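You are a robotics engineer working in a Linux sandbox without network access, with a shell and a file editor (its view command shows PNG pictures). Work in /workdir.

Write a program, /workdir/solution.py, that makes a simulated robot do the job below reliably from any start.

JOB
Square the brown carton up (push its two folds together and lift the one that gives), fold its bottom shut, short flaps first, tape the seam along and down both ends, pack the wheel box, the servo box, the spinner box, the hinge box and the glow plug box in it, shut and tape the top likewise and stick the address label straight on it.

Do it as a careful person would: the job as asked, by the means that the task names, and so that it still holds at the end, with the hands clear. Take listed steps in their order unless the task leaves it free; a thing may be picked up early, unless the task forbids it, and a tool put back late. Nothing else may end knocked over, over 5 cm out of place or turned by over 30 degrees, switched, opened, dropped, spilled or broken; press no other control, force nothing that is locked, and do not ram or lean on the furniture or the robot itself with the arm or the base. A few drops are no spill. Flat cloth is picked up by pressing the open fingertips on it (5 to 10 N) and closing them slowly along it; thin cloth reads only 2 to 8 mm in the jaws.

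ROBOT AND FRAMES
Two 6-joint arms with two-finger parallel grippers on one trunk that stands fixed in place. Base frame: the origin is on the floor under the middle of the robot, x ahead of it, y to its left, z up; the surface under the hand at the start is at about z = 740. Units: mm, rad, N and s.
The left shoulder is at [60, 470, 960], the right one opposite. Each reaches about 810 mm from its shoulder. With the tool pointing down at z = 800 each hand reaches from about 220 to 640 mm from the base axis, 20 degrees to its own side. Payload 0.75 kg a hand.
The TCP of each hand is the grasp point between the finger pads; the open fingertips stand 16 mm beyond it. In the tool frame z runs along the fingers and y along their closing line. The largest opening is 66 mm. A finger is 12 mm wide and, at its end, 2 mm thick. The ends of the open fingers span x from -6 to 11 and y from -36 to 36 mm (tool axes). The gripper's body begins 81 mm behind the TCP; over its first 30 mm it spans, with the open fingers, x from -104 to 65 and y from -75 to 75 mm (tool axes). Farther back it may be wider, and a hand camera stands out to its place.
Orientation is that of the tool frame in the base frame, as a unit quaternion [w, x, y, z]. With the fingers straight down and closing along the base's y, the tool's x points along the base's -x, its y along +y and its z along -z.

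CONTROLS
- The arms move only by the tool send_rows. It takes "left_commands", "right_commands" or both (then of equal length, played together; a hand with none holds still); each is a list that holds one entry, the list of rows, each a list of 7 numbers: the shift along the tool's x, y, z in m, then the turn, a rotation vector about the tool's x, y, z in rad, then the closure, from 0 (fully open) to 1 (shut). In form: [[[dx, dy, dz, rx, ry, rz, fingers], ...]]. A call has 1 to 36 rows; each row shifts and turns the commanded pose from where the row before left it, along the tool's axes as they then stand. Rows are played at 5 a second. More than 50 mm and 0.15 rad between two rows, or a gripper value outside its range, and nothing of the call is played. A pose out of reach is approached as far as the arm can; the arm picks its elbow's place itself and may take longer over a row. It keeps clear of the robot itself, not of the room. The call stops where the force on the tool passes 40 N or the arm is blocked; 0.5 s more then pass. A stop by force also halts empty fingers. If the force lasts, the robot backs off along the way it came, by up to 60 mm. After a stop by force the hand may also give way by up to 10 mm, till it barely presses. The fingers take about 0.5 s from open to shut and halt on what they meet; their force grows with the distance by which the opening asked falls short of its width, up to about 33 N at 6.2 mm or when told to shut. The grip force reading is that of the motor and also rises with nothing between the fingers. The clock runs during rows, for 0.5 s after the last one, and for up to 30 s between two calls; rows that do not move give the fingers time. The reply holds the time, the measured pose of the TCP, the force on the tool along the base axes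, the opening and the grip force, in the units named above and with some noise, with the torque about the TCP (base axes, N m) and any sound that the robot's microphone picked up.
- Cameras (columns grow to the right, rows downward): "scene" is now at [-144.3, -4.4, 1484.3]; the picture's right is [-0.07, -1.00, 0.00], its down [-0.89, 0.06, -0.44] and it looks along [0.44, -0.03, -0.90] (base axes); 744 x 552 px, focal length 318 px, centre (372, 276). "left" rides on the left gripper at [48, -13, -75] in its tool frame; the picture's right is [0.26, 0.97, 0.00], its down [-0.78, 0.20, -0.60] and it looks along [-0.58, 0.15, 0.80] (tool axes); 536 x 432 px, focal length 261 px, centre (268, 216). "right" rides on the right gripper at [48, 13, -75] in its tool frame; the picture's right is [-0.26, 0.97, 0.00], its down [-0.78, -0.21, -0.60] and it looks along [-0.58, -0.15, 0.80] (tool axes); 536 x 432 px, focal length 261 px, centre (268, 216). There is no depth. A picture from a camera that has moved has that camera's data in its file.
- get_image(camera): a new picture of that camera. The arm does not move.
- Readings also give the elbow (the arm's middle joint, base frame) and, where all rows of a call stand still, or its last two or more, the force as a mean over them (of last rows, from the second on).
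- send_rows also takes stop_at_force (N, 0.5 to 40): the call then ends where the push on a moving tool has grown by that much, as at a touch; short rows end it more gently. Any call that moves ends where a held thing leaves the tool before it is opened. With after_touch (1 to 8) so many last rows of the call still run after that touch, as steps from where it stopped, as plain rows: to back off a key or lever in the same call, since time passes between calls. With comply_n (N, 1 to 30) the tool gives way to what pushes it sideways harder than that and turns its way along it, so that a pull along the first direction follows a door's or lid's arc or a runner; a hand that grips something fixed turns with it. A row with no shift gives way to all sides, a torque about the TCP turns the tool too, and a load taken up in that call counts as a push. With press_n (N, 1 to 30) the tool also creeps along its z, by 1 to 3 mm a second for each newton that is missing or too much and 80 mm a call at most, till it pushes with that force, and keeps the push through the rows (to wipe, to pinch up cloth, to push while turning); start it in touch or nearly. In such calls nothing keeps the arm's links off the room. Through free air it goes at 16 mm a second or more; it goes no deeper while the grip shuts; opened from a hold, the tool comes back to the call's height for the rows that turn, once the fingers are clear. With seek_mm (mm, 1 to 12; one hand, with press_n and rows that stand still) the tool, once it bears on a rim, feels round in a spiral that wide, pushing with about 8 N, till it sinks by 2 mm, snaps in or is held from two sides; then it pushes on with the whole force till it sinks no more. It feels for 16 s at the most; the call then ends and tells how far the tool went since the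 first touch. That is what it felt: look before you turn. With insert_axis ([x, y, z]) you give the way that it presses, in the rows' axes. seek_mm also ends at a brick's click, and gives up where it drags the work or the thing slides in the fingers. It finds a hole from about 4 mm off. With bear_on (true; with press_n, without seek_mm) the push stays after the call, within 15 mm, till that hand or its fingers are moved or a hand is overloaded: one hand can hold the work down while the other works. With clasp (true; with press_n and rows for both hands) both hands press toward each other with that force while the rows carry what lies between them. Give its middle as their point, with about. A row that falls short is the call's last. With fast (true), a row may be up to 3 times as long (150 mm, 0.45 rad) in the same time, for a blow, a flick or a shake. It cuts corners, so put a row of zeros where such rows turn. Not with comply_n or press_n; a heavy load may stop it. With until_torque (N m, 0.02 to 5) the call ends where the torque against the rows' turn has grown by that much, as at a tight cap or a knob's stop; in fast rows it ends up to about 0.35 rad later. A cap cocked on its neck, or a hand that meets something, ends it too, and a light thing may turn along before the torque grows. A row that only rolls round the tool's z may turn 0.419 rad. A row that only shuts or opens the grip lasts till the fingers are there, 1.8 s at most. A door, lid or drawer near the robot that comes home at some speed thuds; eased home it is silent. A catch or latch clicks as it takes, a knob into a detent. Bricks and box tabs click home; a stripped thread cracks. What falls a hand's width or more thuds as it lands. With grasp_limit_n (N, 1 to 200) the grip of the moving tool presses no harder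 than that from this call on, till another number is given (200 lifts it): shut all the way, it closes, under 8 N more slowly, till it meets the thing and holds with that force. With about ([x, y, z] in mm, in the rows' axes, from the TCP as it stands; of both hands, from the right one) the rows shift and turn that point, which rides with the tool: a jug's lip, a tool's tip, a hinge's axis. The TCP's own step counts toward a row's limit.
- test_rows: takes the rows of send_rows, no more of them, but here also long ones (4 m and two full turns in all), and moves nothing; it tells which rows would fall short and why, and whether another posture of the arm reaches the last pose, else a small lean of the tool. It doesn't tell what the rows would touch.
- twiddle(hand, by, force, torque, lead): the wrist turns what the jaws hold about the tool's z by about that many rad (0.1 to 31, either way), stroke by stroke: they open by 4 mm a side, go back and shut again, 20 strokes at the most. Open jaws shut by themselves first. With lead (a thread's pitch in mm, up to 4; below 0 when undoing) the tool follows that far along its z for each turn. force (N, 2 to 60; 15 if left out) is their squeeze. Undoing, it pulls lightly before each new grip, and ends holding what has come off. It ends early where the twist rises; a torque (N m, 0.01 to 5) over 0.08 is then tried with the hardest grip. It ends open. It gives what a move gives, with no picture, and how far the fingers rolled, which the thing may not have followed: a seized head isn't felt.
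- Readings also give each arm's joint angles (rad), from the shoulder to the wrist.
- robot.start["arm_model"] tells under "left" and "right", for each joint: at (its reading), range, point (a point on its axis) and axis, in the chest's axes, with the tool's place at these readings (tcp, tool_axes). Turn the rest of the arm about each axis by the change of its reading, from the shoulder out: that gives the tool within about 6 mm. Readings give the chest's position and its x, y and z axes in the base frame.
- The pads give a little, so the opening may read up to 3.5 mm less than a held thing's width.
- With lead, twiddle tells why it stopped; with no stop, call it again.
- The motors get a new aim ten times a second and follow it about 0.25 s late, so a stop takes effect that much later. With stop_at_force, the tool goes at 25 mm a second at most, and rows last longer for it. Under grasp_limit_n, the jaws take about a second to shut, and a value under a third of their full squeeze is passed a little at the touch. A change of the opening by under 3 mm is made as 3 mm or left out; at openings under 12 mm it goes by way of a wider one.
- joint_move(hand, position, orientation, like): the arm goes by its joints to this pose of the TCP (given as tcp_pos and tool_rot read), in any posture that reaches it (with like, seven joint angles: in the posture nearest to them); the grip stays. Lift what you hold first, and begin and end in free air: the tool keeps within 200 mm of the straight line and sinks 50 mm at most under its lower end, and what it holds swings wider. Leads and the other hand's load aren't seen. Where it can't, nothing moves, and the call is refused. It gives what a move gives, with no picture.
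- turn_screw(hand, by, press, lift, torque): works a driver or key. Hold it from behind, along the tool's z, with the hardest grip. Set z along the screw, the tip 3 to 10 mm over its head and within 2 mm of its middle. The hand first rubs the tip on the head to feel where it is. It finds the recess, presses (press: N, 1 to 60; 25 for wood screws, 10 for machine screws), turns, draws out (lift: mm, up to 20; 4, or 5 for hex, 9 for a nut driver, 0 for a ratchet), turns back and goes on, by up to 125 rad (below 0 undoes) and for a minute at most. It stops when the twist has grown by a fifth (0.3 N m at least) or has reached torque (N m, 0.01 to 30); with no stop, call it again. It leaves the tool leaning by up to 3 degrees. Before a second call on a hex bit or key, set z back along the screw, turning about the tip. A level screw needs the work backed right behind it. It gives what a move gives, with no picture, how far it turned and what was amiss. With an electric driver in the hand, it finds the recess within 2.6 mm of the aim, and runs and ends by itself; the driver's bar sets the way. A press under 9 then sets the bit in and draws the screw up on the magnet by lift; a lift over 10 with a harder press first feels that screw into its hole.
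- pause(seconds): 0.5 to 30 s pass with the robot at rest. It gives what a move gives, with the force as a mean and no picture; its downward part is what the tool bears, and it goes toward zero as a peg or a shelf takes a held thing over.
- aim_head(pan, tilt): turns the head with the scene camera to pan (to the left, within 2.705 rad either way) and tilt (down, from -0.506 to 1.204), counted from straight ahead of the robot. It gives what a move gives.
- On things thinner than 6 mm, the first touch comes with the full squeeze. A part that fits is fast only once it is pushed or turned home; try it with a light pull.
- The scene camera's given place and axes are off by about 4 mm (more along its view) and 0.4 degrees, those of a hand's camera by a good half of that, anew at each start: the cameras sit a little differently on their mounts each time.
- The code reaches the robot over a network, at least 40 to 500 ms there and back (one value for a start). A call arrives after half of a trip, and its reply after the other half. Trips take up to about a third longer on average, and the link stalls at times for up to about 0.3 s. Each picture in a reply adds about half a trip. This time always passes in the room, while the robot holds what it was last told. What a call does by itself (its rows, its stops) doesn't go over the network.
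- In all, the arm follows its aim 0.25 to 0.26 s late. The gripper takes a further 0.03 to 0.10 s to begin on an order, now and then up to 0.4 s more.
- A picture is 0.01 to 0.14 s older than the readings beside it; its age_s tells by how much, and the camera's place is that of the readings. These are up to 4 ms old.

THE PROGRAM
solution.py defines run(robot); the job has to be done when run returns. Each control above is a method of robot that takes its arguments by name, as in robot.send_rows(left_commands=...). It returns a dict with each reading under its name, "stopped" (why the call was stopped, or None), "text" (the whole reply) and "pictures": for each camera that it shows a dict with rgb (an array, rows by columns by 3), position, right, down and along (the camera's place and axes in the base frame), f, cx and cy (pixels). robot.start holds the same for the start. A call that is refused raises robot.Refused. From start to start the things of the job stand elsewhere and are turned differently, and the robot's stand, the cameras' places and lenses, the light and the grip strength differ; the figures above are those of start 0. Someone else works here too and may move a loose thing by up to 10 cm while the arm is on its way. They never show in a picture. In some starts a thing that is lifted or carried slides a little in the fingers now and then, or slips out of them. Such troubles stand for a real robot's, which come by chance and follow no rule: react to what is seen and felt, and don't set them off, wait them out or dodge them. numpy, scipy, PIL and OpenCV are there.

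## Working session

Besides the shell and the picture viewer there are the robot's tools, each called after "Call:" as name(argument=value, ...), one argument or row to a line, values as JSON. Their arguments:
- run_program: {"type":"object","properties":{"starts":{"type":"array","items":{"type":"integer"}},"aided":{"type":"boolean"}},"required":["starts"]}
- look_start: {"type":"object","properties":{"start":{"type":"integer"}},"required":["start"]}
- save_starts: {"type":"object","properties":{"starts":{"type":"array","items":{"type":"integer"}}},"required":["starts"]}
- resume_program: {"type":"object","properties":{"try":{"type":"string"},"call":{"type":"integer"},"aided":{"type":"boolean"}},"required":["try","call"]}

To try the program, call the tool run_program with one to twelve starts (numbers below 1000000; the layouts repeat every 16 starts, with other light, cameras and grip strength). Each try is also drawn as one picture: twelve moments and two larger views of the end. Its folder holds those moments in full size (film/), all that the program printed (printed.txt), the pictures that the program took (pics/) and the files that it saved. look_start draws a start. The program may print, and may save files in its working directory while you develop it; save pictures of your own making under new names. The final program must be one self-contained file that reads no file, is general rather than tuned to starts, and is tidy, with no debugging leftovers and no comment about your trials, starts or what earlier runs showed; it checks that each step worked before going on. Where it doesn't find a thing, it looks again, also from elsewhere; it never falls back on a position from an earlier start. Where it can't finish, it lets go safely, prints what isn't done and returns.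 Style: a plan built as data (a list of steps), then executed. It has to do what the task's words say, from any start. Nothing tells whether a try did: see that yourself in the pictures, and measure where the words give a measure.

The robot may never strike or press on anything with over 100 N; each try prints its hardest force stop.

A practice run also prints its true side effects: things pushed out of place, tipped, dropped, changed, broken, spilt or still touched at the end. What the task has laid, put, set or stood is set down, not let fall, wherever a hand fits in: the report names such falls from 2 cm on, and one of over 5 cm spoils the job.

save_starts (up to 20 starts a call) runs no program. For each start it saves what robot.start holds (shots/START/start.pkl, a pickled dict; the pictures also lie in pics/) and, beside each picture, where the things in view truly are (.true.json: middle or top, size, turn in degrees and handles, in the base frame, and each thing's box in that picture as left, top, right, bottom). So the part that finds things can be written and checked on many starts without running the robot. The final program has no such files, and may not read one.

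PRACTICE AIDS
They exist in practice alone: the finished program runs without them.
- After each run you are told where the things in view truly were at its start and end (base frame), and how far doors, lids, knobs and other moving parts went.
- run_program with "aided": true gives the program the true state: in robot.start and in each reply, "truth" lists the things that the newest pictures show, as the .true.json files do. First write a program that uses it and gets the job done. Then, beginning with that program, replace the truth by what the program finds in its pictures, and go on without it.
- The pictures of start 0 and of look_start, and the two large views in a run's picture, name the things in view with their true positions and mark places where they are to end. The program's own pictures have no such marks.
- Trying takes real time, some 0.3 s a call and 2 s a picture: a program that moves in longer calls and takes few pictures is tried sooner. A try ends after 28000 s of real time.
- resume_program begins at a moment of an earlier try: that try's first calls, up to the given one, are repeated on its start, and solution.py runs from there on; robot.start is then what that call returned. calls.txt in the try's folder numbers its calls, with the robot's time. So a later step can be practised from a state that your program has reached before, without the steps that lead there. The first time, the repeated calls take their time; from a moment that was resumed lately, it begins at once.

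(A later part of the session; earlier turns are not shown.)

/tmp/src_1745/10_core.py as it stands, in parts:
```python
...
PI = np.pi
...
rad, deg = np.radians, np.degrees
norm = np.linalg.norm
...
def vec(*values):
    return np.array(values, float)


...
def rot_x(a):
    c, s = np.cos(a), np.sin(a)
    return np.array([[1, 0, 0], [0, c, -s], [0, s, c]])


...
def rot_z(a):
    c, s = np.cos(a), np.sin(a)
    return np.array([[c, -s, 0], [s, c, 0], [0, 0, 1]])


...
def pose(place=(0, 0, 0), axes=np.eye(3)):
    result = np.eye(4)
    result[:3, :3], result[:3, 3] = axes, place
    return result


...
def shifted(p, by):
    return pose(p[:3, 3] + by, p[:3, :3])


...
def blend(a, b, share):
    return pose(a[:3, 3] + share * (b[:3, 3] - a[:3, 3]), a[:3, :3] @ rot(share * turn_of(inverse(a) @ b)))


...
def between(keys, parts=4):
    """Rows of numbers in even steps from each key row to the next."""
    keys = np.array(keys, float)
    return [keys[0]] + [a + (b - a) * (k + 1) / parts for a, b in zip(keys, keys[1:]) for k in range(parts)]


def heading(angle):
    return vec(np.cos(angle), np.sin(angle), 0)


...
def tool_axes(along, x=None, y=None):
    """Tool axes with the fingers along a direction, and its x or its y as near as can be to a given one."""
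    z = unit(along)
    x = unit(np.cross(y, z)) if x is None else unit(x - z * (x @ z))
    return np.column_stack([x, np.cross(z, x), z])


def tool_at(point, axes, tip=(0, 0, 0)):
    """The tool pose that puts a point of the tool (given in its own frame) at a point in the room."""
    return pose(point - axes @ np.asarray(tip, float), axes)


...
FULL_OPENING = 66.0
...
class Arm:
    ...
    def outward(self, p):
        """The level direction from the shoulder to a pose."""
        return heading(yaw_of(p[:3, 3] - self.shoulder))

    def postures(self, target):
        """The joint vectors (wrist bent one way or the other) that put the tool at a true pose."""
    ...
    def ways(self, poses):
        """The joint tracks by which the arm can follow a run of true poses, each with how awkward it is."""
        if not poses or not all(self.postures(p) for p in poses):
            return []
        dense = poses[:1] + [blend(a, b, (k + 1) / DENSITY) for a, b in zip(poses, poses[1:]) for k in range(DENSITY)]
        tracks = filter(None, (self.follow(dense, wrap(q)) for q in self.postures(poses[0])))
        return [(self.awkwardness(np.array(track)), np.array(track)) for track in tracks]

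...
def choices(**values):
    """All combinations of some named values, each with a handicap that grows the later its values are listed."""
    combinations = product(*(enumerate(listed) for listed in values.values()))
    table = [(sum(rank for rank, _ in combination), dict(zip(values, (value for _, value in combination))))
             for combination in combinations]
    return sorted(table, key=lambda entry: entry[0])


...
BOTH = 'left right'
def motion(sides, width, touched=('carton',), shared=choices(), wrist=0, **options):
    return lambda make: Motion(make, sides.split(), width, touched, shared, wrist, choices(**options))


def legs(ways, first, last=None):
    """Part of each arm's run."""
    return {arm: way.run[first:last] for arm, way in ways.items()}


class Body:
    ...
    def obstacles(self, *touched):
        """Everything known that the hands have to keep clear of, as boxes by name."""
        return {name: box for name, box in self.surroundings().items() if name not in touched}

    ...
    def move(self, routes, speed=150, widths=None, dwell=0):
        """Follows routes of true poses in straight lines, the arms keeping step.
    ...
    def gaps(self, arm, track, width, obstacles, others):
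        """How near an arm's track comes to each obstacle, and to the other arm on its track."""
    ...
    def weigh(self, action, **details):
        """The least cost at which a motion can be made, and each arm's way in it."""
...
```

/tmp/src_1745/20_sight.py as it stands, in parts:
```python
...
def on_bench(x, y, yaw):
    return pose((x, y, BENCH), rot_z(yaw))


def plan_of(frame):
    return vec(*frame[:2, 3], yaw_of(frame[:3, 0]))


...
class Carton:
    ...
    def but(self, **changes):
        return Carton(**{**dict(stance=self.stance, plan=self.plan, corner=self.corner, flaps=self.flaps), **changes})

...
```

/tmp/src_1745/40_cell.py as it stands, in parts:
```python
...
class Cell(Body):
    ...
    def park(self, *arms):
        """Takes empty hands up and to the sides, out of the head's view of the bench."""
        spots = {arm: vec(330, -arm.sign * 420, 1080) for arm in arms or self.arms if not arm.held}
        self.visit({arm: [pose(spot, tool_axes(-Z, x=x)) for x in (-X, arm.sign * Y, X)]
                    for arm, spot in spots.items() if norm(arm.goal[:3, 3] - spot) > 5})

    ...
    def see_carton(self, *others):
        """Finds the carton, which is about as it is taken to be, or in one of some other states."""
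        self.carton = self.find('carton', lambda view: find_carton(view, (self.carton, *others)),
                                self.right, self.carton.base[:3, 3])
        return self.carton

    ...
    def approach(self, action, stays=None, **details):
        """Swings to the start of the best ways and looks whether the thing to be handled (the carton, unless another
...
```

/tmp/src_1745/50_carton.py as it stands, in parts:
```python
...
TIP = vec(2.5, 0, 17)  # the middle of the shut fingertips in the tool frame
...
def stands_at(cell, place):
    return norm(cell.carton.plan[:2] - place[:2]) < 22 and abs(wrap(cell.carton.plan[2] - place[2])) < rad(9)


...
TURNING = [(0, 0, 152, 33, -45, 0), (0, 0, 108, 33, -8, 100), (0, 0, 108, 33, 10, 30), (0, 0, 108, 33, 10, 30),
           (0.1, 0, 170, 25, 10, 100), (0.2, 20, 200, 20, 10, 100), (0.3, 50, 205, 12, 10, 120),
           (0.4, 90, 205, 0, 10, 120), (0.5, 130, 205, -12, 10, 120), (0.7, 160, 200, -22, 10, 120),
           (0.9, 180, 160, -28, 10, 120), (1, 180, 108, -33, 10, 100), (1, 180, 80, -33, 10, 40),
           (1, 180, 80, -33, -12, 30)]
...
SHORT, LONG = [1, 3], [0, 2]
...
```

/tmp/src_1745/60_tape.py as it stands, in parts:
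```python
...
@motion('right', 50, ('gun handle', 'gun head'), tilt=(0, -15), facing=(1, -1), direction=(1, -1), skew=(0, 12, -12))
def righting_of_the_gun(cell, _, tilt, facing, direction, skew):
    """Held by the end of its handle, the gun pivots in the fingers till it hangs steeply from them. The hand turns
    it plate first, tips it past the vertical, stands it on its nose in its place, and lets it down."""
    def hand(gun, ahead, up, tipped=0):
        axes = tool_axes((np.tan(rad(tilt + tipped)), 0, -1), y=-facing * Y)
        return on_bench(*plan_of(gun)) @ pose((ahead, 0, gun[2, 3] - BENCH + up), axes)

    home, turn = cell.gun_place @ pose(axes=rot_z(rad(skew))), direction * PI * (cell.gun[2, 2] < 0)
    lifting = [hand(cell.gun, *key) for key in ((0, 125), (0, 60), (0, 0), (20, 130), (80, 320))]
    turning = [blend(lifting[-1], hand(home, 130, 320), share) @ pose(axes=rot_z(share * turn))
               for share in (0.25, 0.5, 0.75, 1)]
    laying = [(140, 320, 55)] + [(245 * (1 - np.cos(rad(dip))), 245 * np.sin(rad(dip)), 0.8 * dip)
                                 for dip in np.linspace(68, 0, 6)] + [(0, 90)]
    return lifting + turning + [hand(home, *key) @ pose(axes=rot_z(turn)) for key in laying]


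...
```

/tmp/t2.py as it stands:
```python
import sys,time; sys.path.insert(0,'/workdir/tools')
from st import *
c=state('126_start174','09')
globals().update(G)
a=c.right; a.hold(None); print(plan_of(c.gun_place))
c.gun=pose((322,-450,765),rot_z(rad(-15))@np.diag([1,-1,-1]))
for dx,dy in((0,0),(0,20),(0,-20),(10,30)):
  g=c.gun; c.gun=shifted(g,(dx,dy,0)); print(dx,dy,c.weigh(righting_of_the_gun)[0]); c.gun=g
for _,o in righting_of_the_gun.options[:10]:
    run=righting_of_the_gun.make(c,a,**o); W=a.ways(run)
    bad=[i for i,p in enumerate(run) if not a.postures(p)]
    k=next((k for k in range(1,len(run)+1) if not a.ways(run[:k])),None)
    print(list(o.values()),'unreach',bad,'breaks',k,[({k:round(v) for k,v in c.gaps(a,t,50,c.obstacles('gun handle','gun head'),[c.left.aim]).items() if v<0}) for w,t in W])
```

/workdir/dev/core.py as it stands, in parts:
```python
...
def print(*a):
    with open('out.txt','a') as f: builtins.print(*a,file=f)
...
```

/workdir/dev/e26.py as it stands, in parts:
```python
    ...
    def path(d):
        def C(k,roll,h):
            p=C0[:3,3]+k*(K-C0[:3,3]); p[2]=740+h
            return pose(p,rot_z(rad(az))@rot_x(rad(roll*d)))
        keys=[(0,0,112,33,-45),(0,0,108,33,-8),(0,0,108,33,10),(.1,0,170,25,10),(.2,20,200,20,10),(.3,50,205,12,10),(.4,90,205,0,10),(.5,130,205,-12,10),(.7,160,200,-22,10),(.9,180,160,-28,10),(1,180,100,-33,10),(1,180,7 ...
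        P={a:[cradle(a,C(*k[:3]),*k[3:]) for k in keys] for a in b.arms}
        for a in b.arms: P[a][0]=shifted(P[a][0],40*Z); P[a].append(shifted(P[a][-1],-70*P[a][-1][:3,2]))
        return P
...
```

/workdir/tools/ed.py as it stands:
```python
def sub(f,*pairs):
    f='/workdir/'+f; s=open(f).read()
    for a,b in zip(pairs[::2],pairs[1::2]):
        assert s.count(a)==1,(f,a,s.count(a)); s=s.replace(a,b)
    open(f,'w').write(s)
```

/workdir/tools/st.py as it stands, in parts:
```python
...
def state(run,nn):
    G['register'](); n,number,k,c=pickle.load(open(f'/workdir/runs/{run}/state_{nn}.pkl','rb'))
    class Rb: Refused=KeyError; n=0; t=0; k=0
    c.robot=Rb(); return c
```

```bash
cd /workdir; python3 - <<'E'
exec(open('/workdir/tools/ed.py').read())
sub('src/60_tape.py',
"""def righting_of_the_gun(cell, _, tilt, facing, direction, skew):""",
"""def righting_of_the_gun(cell, arm, tilt, facing, direction, skew):""",
"""    home, turn = cell.gun_place @ pose(axes=rot_z(rad(skew))), direction * PI * (cell.gun[2, 2] < 0)
    lifting = [hand(cell.gun, *key) for key in ((0, 125), (0, 60), (0, 0), (20, 130), (80, 320))]
    turning = [blend(lifting[-1], hand(home, 130, 320), share) @ pose(axes=rot_z(share * turn))
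""",
"""    def aloft(gun, ahead):
        high = hand(gun, ahead, 320)
        return shifted(high, -arm.outward(high) * max(0, norm((high[:3, 3] - arm.shoulder)[:2]) - 420))

    home, turn = cell.gun_place @ pose(axes=rot_z(rad(skew))), direction * PI * (cell.gun[2, 2] < 0)
    lifting = [hand(cell.gun, *key) for key in ((0, 125), (0, 60), (0, 0), (20, 130))] + [aloft(cell.gun, 80)]
    turning = [blend(lifting[-1], aloft(home, 130), share) @ pose(axes=rot_z(share * turn))
""")
E
python3 /tmp/t2.py; cat src/50_carton.py
```

```text
[ 469.8 -487.2    0. ]
0 0 8.084485862127458
0 20 7.4193797387436895
0 -20 9.9303740157656
10 30 7.337155571704281
[0, 1, 1, 0] unreach [] breaks None [{}]
[0, 1, 1, 12] unreach [] breaks None [{}]
[0, 1, -1, 0] unreach [] breaks 6 []
[0, -1, 1, 0] unreach [] breaks 9 []
[-15, 1, 1, 0] unreach [] breaks None [{}]
[0, 1, 1, -12] unreach [] breaks None [{}]
[0, 1, -1, 12] unreach [] breaks 6 []
[0, -1, 1, 12] unreach [] breaks None [{}]
[0, -1, -1, 0] unreach [] breaks 9 []
[-15, 1, 1, 12] unreach [] breaks None [{}]
# ---------------------------------------------------------------- squaring the carton up

TIP = vec(2.5, 0, 17)  # the middle of the shut fingertips in the tool frame
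PUSH = 30  # the force reading in N at which the folds are pressed together hard enough
CREASE = 8.0  # how high the right fingertip has to push on its fold

# The angle at the left fold, how far the tips press in (inf: by the whole push), the share of the shift aside, speed.
OPENING = [(2, -8, 0, 40), (2, -8, 0, 40), (2, np.inf, 0, 25), (2, np.inf, 0, 25), (17, np.inf, 0, 40),
           (17, np.inf, 0, 40), (25, 9, 0, 80), (35, 5, 0, 80), (45, 3, 0, 80), (60, 2, 0.4, 80), (75, 2, 0.9, 80),
           (90, 2, 1, 80)]
# Card springs back, so it is then bent on past square by raising the left fold about the bottom right one.
OVERBENDING = [0, 10, 20, 30, 40, 46]
# The way back: the angle, how far up the hands go, how far out, and how far out if the carton is wedged between them.
RELEASING = [(40, 0, 0, 0), (30, 0, 0, 0), (20, 0, 0, 15), (10, 0, 0, 21), (2, -4, 3, 24), (0, 6, 20, 30),
             (0, 46, 50, 50)]


def opening_keys(carton):
    start = deg(carton.corner)
    return OPENING if start < 8 else [(start, -8, 0, 40), (start, 6, 0, 30)] + [k for k in OPENING if k[0] > start + 5]


@motion(BOTH, 0, shared=choices(offset=(0, -18, 18, -34, 34)), facing=(1, -1), skew=(0, -15, 15))
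def push_on_the_folds(cell, arm, offset, skew, facing, level=0, deepest=12, wedged=1):
    """The shut hands feel for the bench beside the folds, push the folds together, raise the right one and bend the
    carton on. The level corrects a hand's height; deepest is how far the tips press in."""
    carton = cell.carton
    frame = carton.base @ pose((0, (WIDTH * np.cos(carton.corner) - LENGTH) / 2, 0))
    shift = np.clip(apply(frame, LENGTH / 2 * Y)[1] - max(-85, cell.mat[1, 3] - 70), -50, 110)

    def tip(left, right):
        y, z, tilt = left if arm is cell.left else right
        along = rot_z(rad(skew)) @ vec(0, arm.sign * np.sin(rad(tilt)), -np.cos(rad(tilt)))
        return frame @ tool_at(vec(offset, y, z + level), tool_axes(along, x=facing * heading(rad(skew))),
                               TIP + 2 * arm.sign * facing * Y)

    def opened(angle, press, share):
        press = min(press, deepest)
        fold = vec(-share * shift - WIDTH * np.cos(rad(angle)), CARD + WIDTH * np.sin(rad(angle)))
        push = press * unit(vec(LENGTH - share * shift, CARD) - fold) + (0, 2 * (angle < 20))
        return tip((LENGTH - share * shift - press, np.interp(angle, (17, 30, 45), (3.2, 6, 11)),
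                    np.interp(angle, (60, 90), (31, 43))), (*(fold + push), np.interp(angle, (45, 90), (40, 55))))

    def bent(angle, up=0, least=0, most=0):
        out = least + wedged * (most - least)
        return tip((LENGTH * np.cos(rad(angle)) + 1.5 + out - shift, LENGTH * np.sin(rad(angle)) + 17.5 + up,
                    np.interp(angle, (0, 20), (45, 60))), (-1.5 - out - shift, WIDTH + 4.5 + 0.6 * up, 60))

    side, rise = -WIDTH * np.cos(carton.corner) - 12, WIDTH * np.sin(carton.corner)
    rise *= carton.corner > rad(8)
    heights = [(60, 60 + rise), (8, 8), (-8, -6), (12, 34 + rise), (9, 18 + rise)]
    run = [tip((LENGTH + 12, left, 31), (side, right, 40)) for left, right in heights]
    run += [opened(*key[:3]) for key in opening_keys(carton)]
    return run + [bent(angle) for angle in OVERBENDING] + [bent(*key) for key in RELEASING]


def square_up(cell):
    """The carton gives only if it is pushed firmly and at the height of its creases, to a millimetre or two."""
    def revise(arm, **changes):
        option = {**ways[arm].option, **changes}
        ways[arm] = ways[arm]._replace(option=option, run=push_on_the_folds.make(cell, arm, **option))

    def excess():
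        return gap(left.at, right.at)[0] - gap(left.goal, right.goal)[0]

    def raise_right(by):
        revise(right, level=ways[right].option['level'] + by)

    def play(first, last, dwell=0):
        cell.move(legs(ways, first, last), speeds[first:last], dwell=dwell)
        return last

    def height(arm):
        return apply(arm.at, TIP + 2 * arm.sign * ways[arm].option['facing'] * Y)[2] - BENCH

    if cell.attempt:
        make_room(cell)
    (left, right), ways = cell.arms, cell.approach(push_on_the_folds)
    speeds = [80, 80, 25, 60, 60] + [key[3] for key in opening_keys(cell.carton)] + [50, 50, 50, 70, 70, 70]
    done = play(1, 3, dwell=2)
    floor = {arm: height(arm) for arm in cell.arms}
    for arm in cell.arms:
        revise(arm, level=np.clip(floor[arm] - 2.2, -10, 8))
    done = play(done, 5, dwell=1)
    raise_right(right.goal[2, 3] - right.at[2, 3])
    if cell.carton.corner < rad(8):
        for _ in range(4):
            done = play(done, 7, dwell=1) - 1
            low = floor[right] + CREASE - height(right)
            if abs(low) < 0.6:
                break
            raise_right(0.8 * low)
        deepest, missing = 0, 12
        while missing > 3 and deepest < 24:
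            deepest += missing / 3
            for arm in cell.arms:
                revise(arm, deepest=deepest)
            done = play(done, 8, dwell=1) - 1
            missing = PUSH + 1.5 * cell.attempt - max(norm(left.force), norm(right.force))
            raise_right(np.clip(0.8 * (floor[right] + CREASE - height(right)), -0.5, 2))
        done = play(done, 14)
        if excess() > 26:
            cell.move({arm: way.run[12:4:-1] + [shifted(way.run[k], (-25 if arm is right else 12) * Y) for k in (5, 0)]
                       for arm, way in ways.items()}, speed=60)
            raise Trouble('the carton does not give')
    play(done, len(speeds))
    cell.wait(16)
    for arm in cell.arms:
        revise(arm, wedged=ramp(excess(), 7, 16))
    middle = np.mean([apply(way.run[-2], TIP) for way in ways.values()], 0)
    middle -= ways[left].option['offset'] * cell.carton.base[:3, 0]
    cell.carton = Carton('lying', (*middle[:2], cell.carton.plan[2]), rad(86))
    cell.move(legs(ways, len(speeds)), speed=85)


def is_squared(cell):
    """The first look lets the left hand find its way out, on which the carton may still lean."""
    likely = [cell.carton.but(corner=corner) for corner in (1.9, 1.5, 1.1, 0.7, 0.35, FLAT)]
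    cell.see_carton(*likely)
    cell.park(cell.left)
    return cell.see_carton(*likely).corner > rad(72)


@motion('right', 0, facing=(1, -1), tilt=(0, -12), turn=(0, 90))
def nudge_of_the_flat_carton(cell, _, offset, travel, facing, tilt, turn):
    axes = tool_axes(np.tan(rad(tilt)) * Y - Z, x=facing * heading(rad(turn)))
    edge = -(LENGTH + WIDTH) / 2 - 2 - 7 * bool(turn)
    return [cell.carton.base @ tool_at(vec(offset, edge + y, z), axes, TIP)
            for y, z in ((-12, 70), (-12, 4), (travel, 4), (travel - 10, 70))]


def nudged(carton, offset, travel):
    """The flat carton after a push on its right edge, some way from the middle."""
    share = travel / (offset ** 2 + 120 ** 2)
    return carton.but(plan=plan_of(carton.base @ pose(120 ** 2 * share * Y, rot_z(offset * share))))


def needed_nudge(cell):
    """The push that gives both hands room at the flat carton's folds, or None if they have it."""
    def cost(nudge):
        supposed = cell.supposing(boxes={}, carton=nudged(cell.carton, **nudge))
        askew = max(0, -supposed.carton.plan[2] - 0.05)
        return supposed.weigh(push_on_the_folds)[0] + nudge['travel'] / 15 + 40 * askew

    if cell.carton.corner > FLAT or cost({'offset': 0, 'travel': 0}) < 22:
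        return None
    return min((nudge for _, nudge in choices(offset=(-90, -45, 0), travel=(40, 70, 100))), key=cost)


def nudge_carton(cell, nudge):
    ways = cell.approach(nudge_of_the_flat_carton, **nudge)
    cell.move(legs(ways, 1, 2), speed=80)
    cell.settle(cell.right)
    cell.move(legs(ways, 2), speed=[50, 120])
    cell.carton = nudged(cell.carton, **nudge)
    cell.park()
    cell.see_carton()


# ---------------------------------------------------------------- moving the carton

@motion('right', 44, tilt=(15, 25, 35), lag=(10, 17), swerve=(20, 10, 30), facing=(1, -1))
def lift_by_the_flap(cell, _, tilt, lag, swerve, facing):
    """The hand pinches the upper flap at the lying carton's mouth and tips it up about its far lower edge.
    It drags that edge to its place once the mouth is above the robot's stand, and before the carton passes over it."""
    carton, place = cell.carton, cell.taping_place
    side = WIDTH / 2 * heading(carton.corner)
    edge, pinch = side + vec(0, CARD, -126), -side + vec(10, -CARD / 2, 110)
    first, last = apply(carton.frame, edge), apply(carton.but(stance='bottom up', plan=place).frame, edge)
    last -= 7 * heading(place[2] - PI / 2)  # the flap bends, and lets the carton run ahead

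    def raised(angle, lift):
        share = ramp(angle, 28, 60)
        yaw = rot_z(carton.plan[2] + share * (place[2] - PI / 2 - carton.plan[2]))
        held = tool_at(first + share * (last - first) + lift * Z, yaw @ rot_y(rad(angle)) @ LYING, edge)
        hand = yaw @ rot_y(rad(np.clip(angle, tilt, 90 - lag)))
        return pose(apply(held, pinch), hand @ tool_axes(heading(rad(swerve)), y=facing * Z))

    grasp, end = raised(0, 0), raised(90, 0)
    return ([shifted(grasp, -50 * grasp[:3, 2]), grasp]
            + [raised(angle, 9 - 6 * ramp(angle, 60, 90)) for angle in range(10, 91, 10)]
            + [end, shifted(end, 30 * Z), shifted(end, 30 * Z - 35 * end[:3, 2])])


def stand_up(cell):
    if cell.carton.stance != 'lying':
        return shift_carton(cell, cell.taping_place)
    arm, ways = cell.right, cell.approach(lift_by_the_flap)
    cell.move(legs(ways, 1, 2), speed=80)
    cell.pinch('flap', {arm: 12}, 11)
    cell.move(legs(ways, 2, -2), speed=[130] * 9 + [50])
    cell.carton = cell.carton.but(stance='bottom up', plan=cell.taping_place, flaps=(0, 0, 0, 0))
    cell.grip({arm: lift_by_the_flap.width})
    cell.move(legs(ways, -2))


def stands_at(cell, place):
    return norm(cell.carton.plan[:2] - place[:2]) < 22 and abs(wrap(cell.carton.plan[2] - place[2])) < rad(9)


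def is_stood_up(cell):
    fallen = cell.carton.but(stance='lying', plan=cell.carton.plan - (0, 0, PI / 2))
    cell.see_carton(cell.carton.but(corner=rad(84)), *[fallen] * (cell.carton.stance != 'lying'))
    return cell.carton.stance != 'lying' and stands_at(cell, cell.taping_place)


@motion(BOTH, 40, shared=choices(tilt=(0, 12, 22)), facing=(1, -1), lean=(0, 15, -15, 30, -30))
def carry_by_the_flaps(cell, arm, place, tilt, facing, lean):
    """Both hands pinch the upright short flaps and slide the carton to a place."""
    def pinch(frame, up=0):
        along = -Z - np.tan(rad(lean)) * Y + np.tan(rad(tilt)) * arm.sign * X
        axes = rot_z(cell.carton.corner - PI / 2) @ tool_axes(along, y=facing * X)
        return frame @ pose((-arm.sign * (LENGTH + CARD) / 2, 0, 108 + up), axes)

    first, last = cell.carton.frame, cell.carton.but(plan=place).frame
    return ([pinch(first, 55), pinch(first)] + [pinch(blend(first, last, k / 4), 4) for k in range(5)]
            + [pinch(last), pinch(last, 55)])


def shift_carton(cell, place):
    ways = cell.approach(carry_by_the_flaps, place=place)
    cell.move(legs(ways, 1, 2), speed=100)
    cell.pinch('flaps', dict.fromkeys(cell.arms, 10), 9)
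    cell.move(legs(ways, 2, -1), speed=80)
    cell.carton = cell.carton.but(plan=place)
    cell.grip(dict.fromkeys(cell.arms, 30))
    cell.move(legs(ways, -1))


def bring_to_taping(cell):
    shift_carton(cell, cell.taping_place)


def is_at_taping(cell):
    cell.see_carton()
    return stands_at(cell, cell.taping_place)


# The share of the way, the roll, the height of the grip, the hands' tilt, how far they press, the speed.
TURNING = [(0, 0, 152, 33, -45, 0), (0, 0, 108, 33, -8, 100), (0, 0, 108, 33, 10, 30), (0, 0, 108, 33, 10, 30),
           (0.1, 0, 170, 25, 10, 100), (0.2, 20, 200, 20, 10, 100), (0.3, 50, 205, 12, 10, 120),
           (0.4, 90, 205, 0, 10, 120), (0.5, 130, 205, -12, 10, 120), (0.7, 160, 200, -22, 10, 120),
           (0.9, 180, 160, -28, 10, 120), (1, 180, 108, -33, 10, 100), (1, 180, 80, -33, 10, 40),
           (1, 180, 80, -33, -12, 30)]
DIAGONAL = np.arctan2(WIDTH / 2 + CARD, LENGTH / 2 + CARD)


@motion(BOTH, FULL_OPENING, shared=choices(direction=(1, -1)), steeper=(0, 6, 12))
def roll_over(cell, arm, direction, steeper):
    """Open fingers take two opposite corners between them, and roll the carton over about that diagonal."""
    first, last = cell.carton.plan - (0, 0, DIAGONAL), cell.packing_place + (0, 0, DIAGONAL)
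    out, run = -arm.sign * X, []
    for share, roll, height, tilt, press, _ in TURNING:
        frame = on_bench(*(first + share * (last - first))) @ pose(height * Z, rot_x(direction * rad(roll)))
        axes = tool_axes(-Z * np.tan(rad(tilt + steeper * (share == 0))) - out, x=Z)
        run.append(frame @ tool_at((107.4 - press) * out - arm.sign * 12.4 * Y, axes,
                                   TIP + np.interp(tilt, (-10, 10), (-8.5, 8.5)) * X))
    return run + [shifted(run[-1], -70 * run[-1][:3, 2])]


def turn_over(cell):
    if cell.carton.stance == 'upright':
        return shift_carton(cell, cell.packing_place)
    cell.move(legs(cell.approach(roll_over), 1), speed=[key[5] for key in TURNING[1:]] + [80])
    cell.carton = Carton('upright', cell.packing_place, PI - cell.carton.corner)


def is_upright(cell):
    unturned = Carton('bottom up', cell.taping_place, flaps=[PI / 2] * 4)
    return cell.see_carton(unturned).stance == 'upright' and stands_at(cell, cell.packing_place)


# ---------------------------------------------------------------- the flaps

SHORT, LONG = [1, 3], [0, 2]

# The flap's angle, the fingertip's distance from its crease and from its middle, the hand's outward tilt and width.
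SHORT_FOLD = [(0, 60, 8, 15, 30), (20, 60, 8, 15, 30), (40, 60, 8, 16, 30), (60, 60, 10, 20, 30), (75, 58, 14, 22, 30),
              (90, 56, 18, 22, 22), (110, 55, 25, 17, 14), (130, 55, 25, 13, 14), (145, 55, 25, 8, 14),
              (160, 55, 25, 3, 14), (172, 55, 25, 0, 14)]


def on_flap(out, angle, radius, off=0):
    """A point off a flap's outer face in the carton's frame, given the side it is on and its fold in degrees."""
    hinge = out * (LENGTH / 2, WIDTH / 2, 0) + (SHORT_HINGE if out[0] else LONG_HINGE) * Z
    c, s = np.cos(rad(angle)), np.sin(rad(angle))
    return hinge + radius * (c * Z - s * out) + (CARD + off) * (c * out + s * Z)


def leading_edge(tilt, angle, facing):
    """The edge of the fingertips that meets a flap which is folded by an angle, with the hand tilted outward."""
    return TIP + 8.5 * facing * np.interp(tilt + angle, (80, 100), (1, -1)) * X


def with_flaps(carton, which, angle):
    flaps = carton.flaps.copy()
    flaps[which] = rad(angle)
    return carton.but(flaps=flaps)


@motion(BOTH, 30, side=(1, -1), lean=(22, 29))
def short_fold(cell, arm, deepest, side, lean):
    """The fingers go astride a short flap and push it with the outer one's pad, for on their slippery ends the open
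    carton would shear away. They take it so far down that it springs back no higher than level."""
    out, start = -arm.sign * X, max(0, deg(cell.carton.flaps[SHORT].min()))

    def pad(angle, radius, aside, tilt, width, off=0):
        axes = tool_axes(np.tan(rad(lean)) * side * Y - Z - np.tan(rad(tilt)) * out, x=-side * Y)
        point = on_flap(out, np.clip(angle, start, deepest), radius, off) + aside * side * Y
        return cell.carton.frame @ tool_at(point, axes, TIP + (8.5, width / 2 * np.sign(axes[:, 1] @ out), 0))

    folding = [pad(*key) for key in SHORT_FOLD]
    astride = pad(*SHORT_FOLD[0], off=11)
    return [shifted(astride, 45 * Z), astride] + folding + folding[-2:4:-1] + [shifted(folding[5], 70 * Z)]


def fold_short_flaps(cell, deepest, hold):
    ways, count = cell.approach(short_fold, deepest=deepest), 2 + len(SHORT_FOLD)
    widths = [short_fold.width] + [key[4] for key in SHORT_FOLD]
    cell.move(legs(ways, 1, count), speed=[90] + [55] * 9 + [40] * 2, widths=dict.fromkeys(ways, widths))
    cell.wait(hold)
    cell.carton = with_flaps(cell.carton, SHORT, 92)
    cell.move(legs(ways, count), speed=90)


def are_folded(cell, pair, least):
    """Whether a pair of flaps is folded by some degrees. If not, the hands may have hidden one from the first look."""
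    likely = [cell.carton] + [with_flaps(cell.carton, which, 5) for which in (pair[:1], pair[1:], pair)]
    if cell.see_carton(*likely).flaps[pair].min() < rad(least):
        cell.park()
        cell.see_carton(*likely)
    return cell.carton.flaps[pair].min() >= rad(least)


def short_flaps_are_in(cell, *_):
    return are_folded(cell, SHORT, 55)


@motion(BOTH, 0, facing=(1, -1), tilt=(3, 10, 18), lean=(0, -10, -20))
def long_fold(cell, arm, facing, tilt, lean):
    """The left arm is the softer one in this direction and has to lead, or the carton would slip from between."""
    def tip(angle, radius, off):
        lead = 15 * np.cos(rad(angle)) * ramp(angle, start, start + 14) * (arm is cell.left and not off)
        return tool_at(on_flap(out, angle, radius, off) - lead * out, axes, leading_edge(tilt, angle, facing))

    out = arm.sign * Y
    start = min(deg(cell.carton.flaps[0 if arm is cell.right else 2]), 30)
    keys = [(start, 100, 30), (start, 62, 20)]
    keys += [(start + share * (60 - start), 60 - 8 * share, 0) for share in (0, 0.25, 0.5, 0.75, 1)]
    keys += [(80, 48, 0), (106, 50, 0), (45, 55, 15), (20, 100, 25)]
    tilt, lean = (40 - tilt, lean) if arm is cell.right else (22 - tilt / 2, 45 + lean)
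    axes = tool_axes(-Z - np.tan(rad(tilt)) * out - np.tan(rad(lean)) * X, x=-facing * out)
    return [cell.carton.frame @ tip(*key) for key in keys]


def fold_long_flaps(cell):
    ways = cell.approach(long_fold)
    cell.move(legs(ways, 1, 2), speed=100)
    cell.settle(*cell.arms)
    cell.move(legs(ways, 2, -2), speed=[60] + [50] * 4 + [40] * 2)
    cell.wait(15)
    cell.carton = with_flaps(cell.carton, LONG, 52)
    cell.move(legs(ways, -2), speed=[80, 120])


def long_flaps_are_in(cell):
    return are_folded(cell, LONG, 40)


@motion(BOTH, 0, lean=(28, 22, 34, 40))
def push_outward(cell, arm, lean):
    out = -arm.sign * Y
    keys = [(0, 115, 22), (0, 58, 22), (0, 58, 4), (20, 58, 3), (40, 58, 2), (60, 58, 0), (80, 58, 0), (95, 58, 0),
            (95, 58, 0), (95, 58, 0), (70, 58, 0), (45, 62, 10), (15, 125, 10)]
    return [cell.carton.frame @ tool_at(
        on_flap(out, -angle, radius, -CARD - off),
        tool_axes(arm.sign * np.tan(rad(lean)) * X - Z - np.interp(angle, (60, 120), (0.16, 0)) * out, x=arm.sign * X),
        TIP) for angle, radius, off in keys]


def spread_long_flaps(cell):
    """Bends the long flaps outward, to make room for a hand in the carton."""
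    cell.move(legs(cell.approach(push_outward), 1), speed=[80] * 6 + [40] * 3 + [100] * 3)
    cell.carton = with_flaps(cell.carton, LONG, -50)


def long_flaps_are_out(cell):
    return cell.see_carton(with_flaps(cell.carton, LONG, -10)).flaps[LONG].max() < rad(-36)
```

```bash
cd /workdir; cat src/40_cell.py; cat src/90_plan.py
```

```text
# ---------------------------------------------------------------- the robot with what it knows of the bench

HEAD_PAN, HEAD_TILT = -0.1, 0.9

# From where (x, y, z) a hand's camera looks at which point (x, y) of the mat, y toward the arm's own side, and
# the camera's roll in degrees. They differ so that every joint's zero shows.
OUTLOOKS = [(-110, 150, 290, 30, 50, -160), (-180, 330, 310, -90, 200, -140), (-40, 340, 230, -90, 90, -70),
            (-170, 190, 240, -10, 80, -50), (-130, 190, 280, -40, 190, 50), (-110, 120, 300, -50, 30, 80),
            (-170, 350, 270, 10, 200, 70), (-30, 380, 280, 10, 30, 120)]


class Cell(Body):
    """Looks for the things of the job and remembers where they are."""

    def __init__(self, robot):
        super().__init__(robot)
        self.mounts = {arm: View(robot.start['pictures'][arm.side], arm).mount for arm in self.arms}
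        self.head_errors = np.zeros(6)
        self.greys = {}
        self.doubtful = self.mat = self.carton = self.gun = self.gun_place = self.label = self.label_on_top = None
        self.boxes = {}  # those on the bench: frame and size as they lie
        self.attempt = 0  # how often the present step has failed

    @property
    def taping_place(self):
        """Where the right arm can run the gun over the carton, clear of the leaflet and of the bench's front edge."""
        return vec(np.clip(380, self.mat[0, 3] - 85, self.mat[0, 3] - 20), -92, rad(140))

    @property
    def packing_place(self):
        """Where the left arm can reach all over the carton's floor."""
        x, shoulder = np.clip(355, self.mat[0, 3] - 85, self.mat[0, 3] - 20), self.left.shoulder
        return vec(x, shoulder[1] - np.sqrt(540 ** 2 - (x - shoulder[0]) ** 2), rad(67))

    def leaflet(self, thickness):
        return block((0, -210, 0), (thickness, 210, 320), self.mat @ pose((LEAFLET_FOOT, 20, 0), rot_y(0.42)))

    def surroundings(self):
        known = super().surroundings()
        if self.mat is not None:
            known['leaflet'] = self.leaflet(80)
            known['wall'] = block((275, -1500, 0), (600, 1500, 1500), self.mat)
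            known['side table'] = block((-400, -1400, 0), (300, -660, 110), self.mat)
        if self.carton:
            known['carton'] = self.carton.bounds
        if self.gun is not None and self.right.held != 'tape gun':
            known['gun handle'] = block((-58, -12, -GUN_HEIGHT), (80, 12, 18), self.gun)
            known['gun head'] = block((76, -46, -GUN_HEIGHT), (250, 82, 27), self.gun)
        if self.label is not None:
            known['feeder'] = block(FEEDER[0, 0], FEEDER[0, -1], self.label)
            known['label'] = block(-LABEL_HALF - Z, LABEL_HALF + Z, self.label)
        for name, (frame, lie) in self.boxes.items():
            if name != self.left.held:
                known[name] = block(lie * (-0.5, -0.5, 0), lie * (0.5, 0.5, 1), frame)
        return known

    def look(self, arm=None):
        """A view from an arm's camera, or from the head."""
        camera, self.trail = arm.side if arm else 'scene', []
        picture = self.call('get_image', camera=camera)['pictures'][camera]
        centres, radii = zip(*(each.balls(each.joints) for each in self.arms))
        view = View(picture, arm, (np.vstack(centres), np.concatenate(radii)))
        if self.mat is not None:
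            view.screens = (STAND, self.leaflet(20))
        if not arm:
            view.pose = view.placed(self.head_errors)
            view.doubtful = view.doubtful if self.doubtful is None else self.doubtful
        return view.balance(self.greys[camera]) if camera in self.greys else view

    def camera_at(self, arm, eye, target, roll):
        """The tool pose from which the hand's camera looks at a target."""
        return pose(eye, tool_axes(target - eye, y=heading(roll))) @ inverse(self.mounts[arm])

    def park(self, *arms):
        """Takes empty hands up and to the sides, out of the head's view of the bench."""
        spots = {arm: vec(330, -arm.sign * 420, 1080) for arm in arms or self.arms if not arm.held}
        self.visit({arm: [pose(spot, tool_axes(-Z, x=x)) for x in (-X, arm.sign * Y, X)]
                    for arm, spot in spots.items() if norm(arm.goal[:3, 3] - spot) > 5})

    def hands_are_clear(self):
        return all(not arm.held and min(self.gaps(arm, arm.joints[None], None, self.obstacles(), ()).values()) > 30
                   for arm in self.arms)

    def find(self, name, finder, arm, near):
        """What a finder makes of the head's view; failing that, with the hands out of the way; failing that, of an
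        arm's views from several sides of a point."""
        def views():
            yield self.look()
            self.park()
            yield self.look()
            toward = yaw_of(arm.shoulder - near)
            for turn in (0, 0.8, -0.8):
                eye = near + 130 * heading(toward + turn) + 300 * Z
                if not arm.held and self.visit({arm: [self.camera_at(arm, eye, near, toward + turn + roll)
                                                      for roll in (PI, 2, -2, 0)]}, {arm: FULL_OPENING}):
                    yield self.look(arm)

        for view in views():
            found = finder(view)
            if found is not None:
                return found
        raise Trouble(f'the {name} is not to be seen')

    def see_carton(self, *others):
        """Finds the carton, which is about as it is taken to be, or in one of some other states."""
        self.carton = self.find('carton', lambda view: find_carton(view, (self.carton, *others)),
                                self.right, self.carton.base[:3, 3])
        return self.carton

    def carton_stays(self):
        """Whether the carton is still where it was last seen; if not, it is found again."""
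        seen = self.carton.fitted(self.look())
        distance, angle = gap(seen.frame, self.carton.frame)
        if seen.support > 0.55 and distance < 7 and angle < 0.07:
            return True
        self.park()
        self.see_carton()
        return False

    def box_in(self, view, name, region):
        if self.carton:
            view.doubtful = np.maximum(view.doubtful, view.covered_by(self.carton.shape, 3))
        return find_box(view, name, region, self.mat)

    def see_box(self, name, view=None):
        region = self.mat @ pose((60, 200, 0)), (260, 420)
        self.boxes[name] = (view and self.box_in(view, name, region)) or self.find(
            name, lambda seen: self.box_in(seen, name, region), self.left, apply(self.mat, (0, 380, 0)))

    def see_gun(self):
        def anywhere(view):
            found = (find_gun(view, (self.mat @ pose((60, y, 0)), (230, 170)), side)
                     for side in (1, -1) for y in (-440, -600, -250, -60))
            return next((frame for frame in found if frame is not None), None)

        self.gun = self.find('tape gun', anywhere, self.right, apply(self.mat, (90, -440, 0)))

    def see_label(self):
        region = self.mat @ pose((120, -320, 0)), (170, 100)
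        self.label = self.find('label', lambda view: find_label(view, region), self.right, region[0][:3, 3])

    def approach(self, action, stays=None, **details):
        """Swings to the start of the best ways and looks whether the thing to be handled (the carton, unless another
        look is given) stays where it was. Plans anew if not. Returns the ways, with their runs brought up to date."""
        for _ in range(3):
            ways, self.trail = self.choose(action, **details), []
            self.swing(ways, dict.fromkeys(ways, action.width))
            if (stays or self.carton_stays)():
                if any(gap(arm.goal, way.run[0])[0] > 30 for arm, way in ways.items()):
                    self.swing(ways, dict.fromkeys(ways, action.width))
                ways = {arm: way._replace(run=action.make(self, arm, **way.option)) for arm, way in ways.items()}
                if all(arm.ways(way.run) for arm, way in ways.items()):
                    return ways
        raise Trouble(f'the {action.touched[0]} keeps turning up elsewhere')


def survey(cell):
    """Finds the mat and the flat carton, and calibrates the cameras and arms by them."""
    for arm in cell.arms:
        cell.anchor(arm)
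    cell.call('aim_head', pan=HEAD_PAN, tilt=HEAD_TILT)
    cell.park()
    scene = cell.look()
    cell.greys['scene'] = bench_grey([scene])
    cell.mat = find_mat(scene.balance(cell.greys['scene']))
    cell.carton = Carton('lying', plan_of(cell.mat), FLAT)
    if cell.carton.sought(scene).support < 0.5:
        raise Trouble('the flat carton is not to be seen')
    cell.carton = cell.carton.sought(scene)
    views = []
    for x, y, z, to_x, to_y, roll in OUTLOOKS:
        x = max(x, 235 - cell.mat[0, 3])  # nearer than that, a hand would meet its own shoulder
        spots = {arm: [cell.camera_at(arm, apply(cell.mat, (x, -arm.sign * y, z)),
                                      apply(cell.mat, (to_x, -arm.sign * to_y, 0)), -arm.sign * rad(roll))]
                 for arm in cell.arms}
        views += [cell.look(arm) for arm in cell.visit(spots)]
    for arm in cell.arms:
        cell.greys[arm.side] = bench_grey([view for view in views if view.arm is arm])
    views = [scene] + [view.balance(cell.greys[view.arm.side]) for view in views]
    cell.mat, errors, agreeing = calibrate(views, cell.mat, cell.carton.plan)
    if agreeing['scene'] < 80 or min(agreeing[arm.side] for arm in cell.arms) < 400:
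        raise Trouble('the cameras do not agree on the mat')
    cell.head_errors = errors['scene']
    for arm in cell.arms:
        arm.errors = errors[arm.side]
    cell.park()


def find_things(cell):
    """Finds the things of the job, and notes what else looks like card to the head."""
    scene = cell.look()
    cell.see_carton()
    for name in BOXES:
        cell.see_box(name, scene)
    cell.see_gun()
    cell.gun_place = cell.gun
    cell.see_label()
    drawings = (cardlike(scene) > 0.3) & (scene.covered_by(cell.carton.shape, 4) == 0)
    drawings &= scene.covered_by(apply(cell.leaflet(20)[0], SIGNS * cell.leaflet(20)[1])[None]) > 0
    cell.doubtful = np.float32(cv2.dilate(np.uint8(drawings), np.ones((7, 7), np.uint8)))
# ---------------------------------------------------------------- the plan

Step = namedtuple('Step', 'name act check details needed', defaults=[(), True])
TRIES = 4


def closing(end, deepest, hold):
    return [Step(f'fold the short {end} flaps', fold_short_flaps, short_flaps_are_in, (deepest, hold)),
            Step(f'fold the long {end} flaps', fold_long_flaps, long_flaps_are_in),
            Step(f'take the tape gun for the {end}', take_gun, holds_gun),
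            Step(f'tape the {end}', tape_seam, is_taped),
            Step(f'put the tape gun back after the {end}', return_gun, gun_is_back, needed=False),
            Step(f"make sure of the {end} tape's hidden end", mend_tape, hidden_end_is_taped)]


PLAN = [Step('survey the bench', survey, lambda cell: cell.head_errors.any()),
        Step('find the things', find_things, lambda cell: cell.doubtful is not None),
        Step('make room for the carton', make_room, has_room),
        Step('square the carton up', square_up, is_squared),
        Step('stand it bottom up', stand_up, is_stood_up),
        *closing('bottom', 172, 6),
        Step('turn the carton over', turn_over, is_upright),
        Step('spread its long flaps', spread_long_flaps, long_flaps_are_out),
        *(Step(f'pack the {name}', pack, is_packed, (name,)) for name in SLOTS),
        Step('bring the carton back for taping', bring_to_taping, is_at_taping),
        *closing('top', 155, 20),
        Step('take the label', take_label, holds_label),
        Step('stick it on', stick_label, label_is_on),
        Step('take the hands clear', Cell.park, Cell.hands_are_clear)]


def carry_out(cell, step):
    """Does a step and checks it, a few times if need be. Returns what was amiss in the end, or None."""
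    for cell.attempt in range(TRIES):
        amiss = 'it has not worked'
        try:
            try:
                step.act(cell, *step.details)
            except Trouble as trouble:
                amiss = str(trouble)
                if isinstance(trouble, Mishap):
                    cell.retrace()
                elif isinstance(trouble, Slip):
                    cell.withdraw()
            if step.check(cell, *step.details):
                return None
        except Trouble as trouble:
            amiss = str(trouble)
    return amiss


def let_go(cell):
    """Puts back what the hands hold and takes them clear, as far as that can be done."""
    for arm in cell.arms:
        try:
            if arm.held:
                cell.put_back(arm)
            cell.park(arm)
        except Trouble as trouble:
            print(f'The {arm.side} hand could not be taken clear: {trouble}.')


def run(robot):
    cell = Cell(robot)
    for number, step in enumerate(PLAN):
        amiss = carry_out(cell, step)
        if amiss:
            let_go(cell)
            print(f'Could not {step.name}: {amiss}.')
        if amiss and (step.needed or any(arm.held for arm in cell.arms)):
            print('Not done:', '; '.join(step.name for step in PLAN[number:]))
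            return
```

```bash
cd /workdir; ls runs/126_start182 | head -50; python3 - <<'E'
exec(open('/workdir/tools/ed.py').read())
sub('src/50_carton.py',
'''    """The left arm is the softer one in this direction and has to lead, or the carton would slip from between."""
''','''    """The left arm is the softer one in this direction and has to lead, or the carton would slip from between.
    If only one flap has given, the hand on that side backs up the wall below it."""
''',
'''    out = arm.sign * Y
    start = min(deg(cell.carton.flaps[0 if arm is cell.right else 2]), 30)
''','''    out, (own, other) = arm.sign * Y, deg(cell.carton.flaps[LONG if arm is cell.right else LONG[::-1]])
    start = min(own, 30)
''',
'''    tilt, lean = (40 - tilt, lean) if arm is cell.right''',
'''    if own > 40 and other < 20:
        keys = [(0, 100, 30), (0, -10, 20)] + [(0, -10, -4)] * 7 + [(0, -10, 15), (0, 100, 25)]
    tilt, lean = (40 - tilt, lean) if arm is cell.right''',
'''@motion(BOTH, FULL_OPENING, shared=choices(direction=(1, -1)), steeper=(0, 6, 12))
def roll_over(cell, arm, direction, steeper):
    """Open fingers take two opposite corners between them, and roll the carton over about that diagonal."""
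    first, last = cell.carton.plan - (0, 0, DIAGONAL), cell.packing_place + (0, 0, DIAGONAL)
    out, run = -arm.sign * X, []
    for share, roll, height, tilt, press, _ in TURNING:
        frame = on_bench(*(first + share * (last - first))) @ pose(height * Z, rot_x(direction * rad(roll)))
        axes = tool_axes(-Z * np.tan(rad(tilt + steeper * (share == 0))) - out, x=Z)
        run.append(frame @ tool_at((107.4 - press) * out - arm.sign * 12.4 * Y, axes,
                                   TIP + np.interp(tilt, (-10, 10), (-8.5, 8.5)) * X))
    return run + [shifted(run[-1], -70 * run[-1][:3, 2])]
''','''def on_the_corner(cell, arm, last, keys, direction, steeper):
    """Open fingers take two opposite corners between them, and bring that diagonal to a place and heading."""
    first, out, run = cell.carton.plan - (0, 0, DIAGONAL), -arm.sign * X, []
    for share, roll, height, tilt, press, _ in keys:
        frame = on_bench(*(first + share * (last - first))) @ pose(height * Z, rot_x(direction * rad(roll)))
        axes = tool_axes(-Z * np.tan(rad(tilt + steeper * (share == 0))) - out, x=Z)
        run.append(frame @ tool_at((107.4 - press) * out - arm.sign * 12.4 * Y, axes,
                                   TIP + np.interp(tilt, (-10, 10), (-8.5, 8.5)) * X))
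    return run + [shifted(run[-1], -70 * run[-1][:3, 2])]


@motion(BOTH, FULL_OPENING, shared=choices(direction=(1, -1)), steeper=(0, 6, 12))
def roll_over(cell, arm, direction, steeper):
    return on_the_corner(cell, arm, cell.packing_place + (0, 0, DIAGONAL), TURNING, direction, steeper)


@motion(BOTH, FULL_OPENING, steeper=(0, 8, 16, 24))
def slide_by_the_corners(cell, arm, steeper):
    return on_the_corner(cell, arm, cell.taping_place - (0, 0, DIAGONAL), SLIDING, 1, steeper)


def slide_back(cell):
    """Brings the carton back for taping, if it has slid away bottom up and the hands can get at its corners."""
    if cell.carton.stance == 'bottom up' and not stands_at(cell, cell.taping_place):
        if cell.weigh(slide_by_the_corners)[1]:
            cell.move(legs(cell.approach(slide_by_the_corners), 1), speed=[key[5] for key in SLIDING[1:]] + [80])
            cell.carton = cell.carton.but(plan=cell.taping_place)
            cell.park()
            cell.see_carton()
''',
'''DIAGONAL = np.arctan2(''','''SLIDING = (TURNING[:4] + [(share, 0, 112, 33, 10, 70) for share in (0.25, 0.5, 0.75, 1)]
           + [(1, 0, 104, 33, 10, 40), (1, 0, 104, 33, -12, 30)])
DIAGONAL = np.arctan2(''')
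E
cat > /tmp/t3.py <<'E'
import sys,time; sys.path.insert(0,'/workdir/tools')
from st import *
c=state('126_start182','07')
globals().update(G)
print(c.carton.plan, deg(c.carton.flaps), c.taping_place, plan_of(c.mat))
for p in ((442,9,168),(420,-30,155),(460,30,185),(340,-150,120),(400,-60,150),(430,0,140)):
    c.carton=c.carton.but(plan=vec(p[0],p[1],rad(p[2])),flaps=rad(np.array([52,90,52,90.])))
    t=time.time(); w=c.weigh(slide_by_the_corners); print(p,'slide',w[0], 'gun', c.weigh(work_with_the_gun)[0], end=' ')
    c.carton=c.carton.but(flaps=rad(np.array([0,90,52,90.])))
    print('brace',c.weigh(long_fold)[0], 'slide open', c.weigh(slide_by_the_corners)[0], round(time.time()-t,1))
    if not w[1]:
      for a in c.arms:
        for _,o in slide_by_the_corners.options:
            run=slide_by_the_corners.make(c,a,**o); W=a.ways(run)
            bad=[i for i,p in enumerate(run) if not a.postures(p)]
            print('   ',a.side,list(o.values()),'unreach',bad,[({k:round(v) for k,v in c.gaps(a,t,66,c.obstacles('carton'),[]).items() if v<0}) for w,t in W])
E
python3 /tmp/t3.py
```

```text
calls.txt
film
film.png
out.txt
pics
printed.txt
solution.py
state_01.pkl
state_02.pkl
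state_03.pkl
state_04.pkl
state_05.pkl
state_06.pkl
state_07.pkl
state_08.pkl
state_09.pkl
state_10.pkl
state_11.pkl
state_12.pkl
state_13.pkl
state_14.pkl
state_15.pkl
state_16.pkl
state_17.pkl
state_18.pkl
state_19.pkl
state_20.pkl
state_21.pkl
state_22.pkl
state_23.pkl
state_24.pkl
state_25.pkl
state_26.pkl
state_27.pkl
state_28.pkl
v001s.pkl
v001s.png
v018s.pkl
v018s.png
v019s.pkl
v019s.png
v020s.pkl
v020s.png
v021s.pkl
v021s.png
v022l.pkl
v022l.png
v023l.pkl
v023l.png
v024l.pkl
[380.8 -89.    2.6] [47.9 98.8 54.4 91.2] [385.7 -92.    2.4] [ 470.7 -187.9   -0. ]
(442, 9, 168) slide inf gun inf brace 3.179013623139438 slide open inf 0.1
    left [0] unreach [] []
    left [8] unreach [] []
    left [16] unreach [] []
    left [24] unreach [] []
    right [0] unreach [0, 1, 2, 3] []
    right [8] unreach [0, 1, 2, 3] []
    right [16] unreach [0, 1, 2, 3] []
    right [24] unreach [0, 1, 2, 3] []
(420, -30, 155) slide 6.025589717873105 gun 26.54518291004264 brace 2.888605379793122 slide open 6.025589717873105 0.2
(460, 30, 185) slide inf gun inf brace 4.70664384192689 slide open inf 0.1
    left [0] unreach [] []
    left [8] unreach [] []
    left [16] unreach [] []
    left [24] unreach [] []
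    right [0] unreach [0, 1, 2, 3, 4] []
    right [8] unreach [0, 1, 2, 3, 4] []
    right [16] unreach [0, 1, 2, 3, 4] []
    right [24] unreach [0, 1, 2, 3, 4] []
(340, -150, 120) slide 4.66520782549636 gun inf brace 4.584217173426221 slide open 4.66520782549636 0.2
(400, -60, 150) slide 4.896955059398137 gun 14.56892106870943 brace 2.7016658197086167 slide open 4.896955059398137 0.3
(430, 0, 140) slide 4.393341418192919 gun inf brace 4.105178983486858 slide open 4.393341418192919 0.1
```

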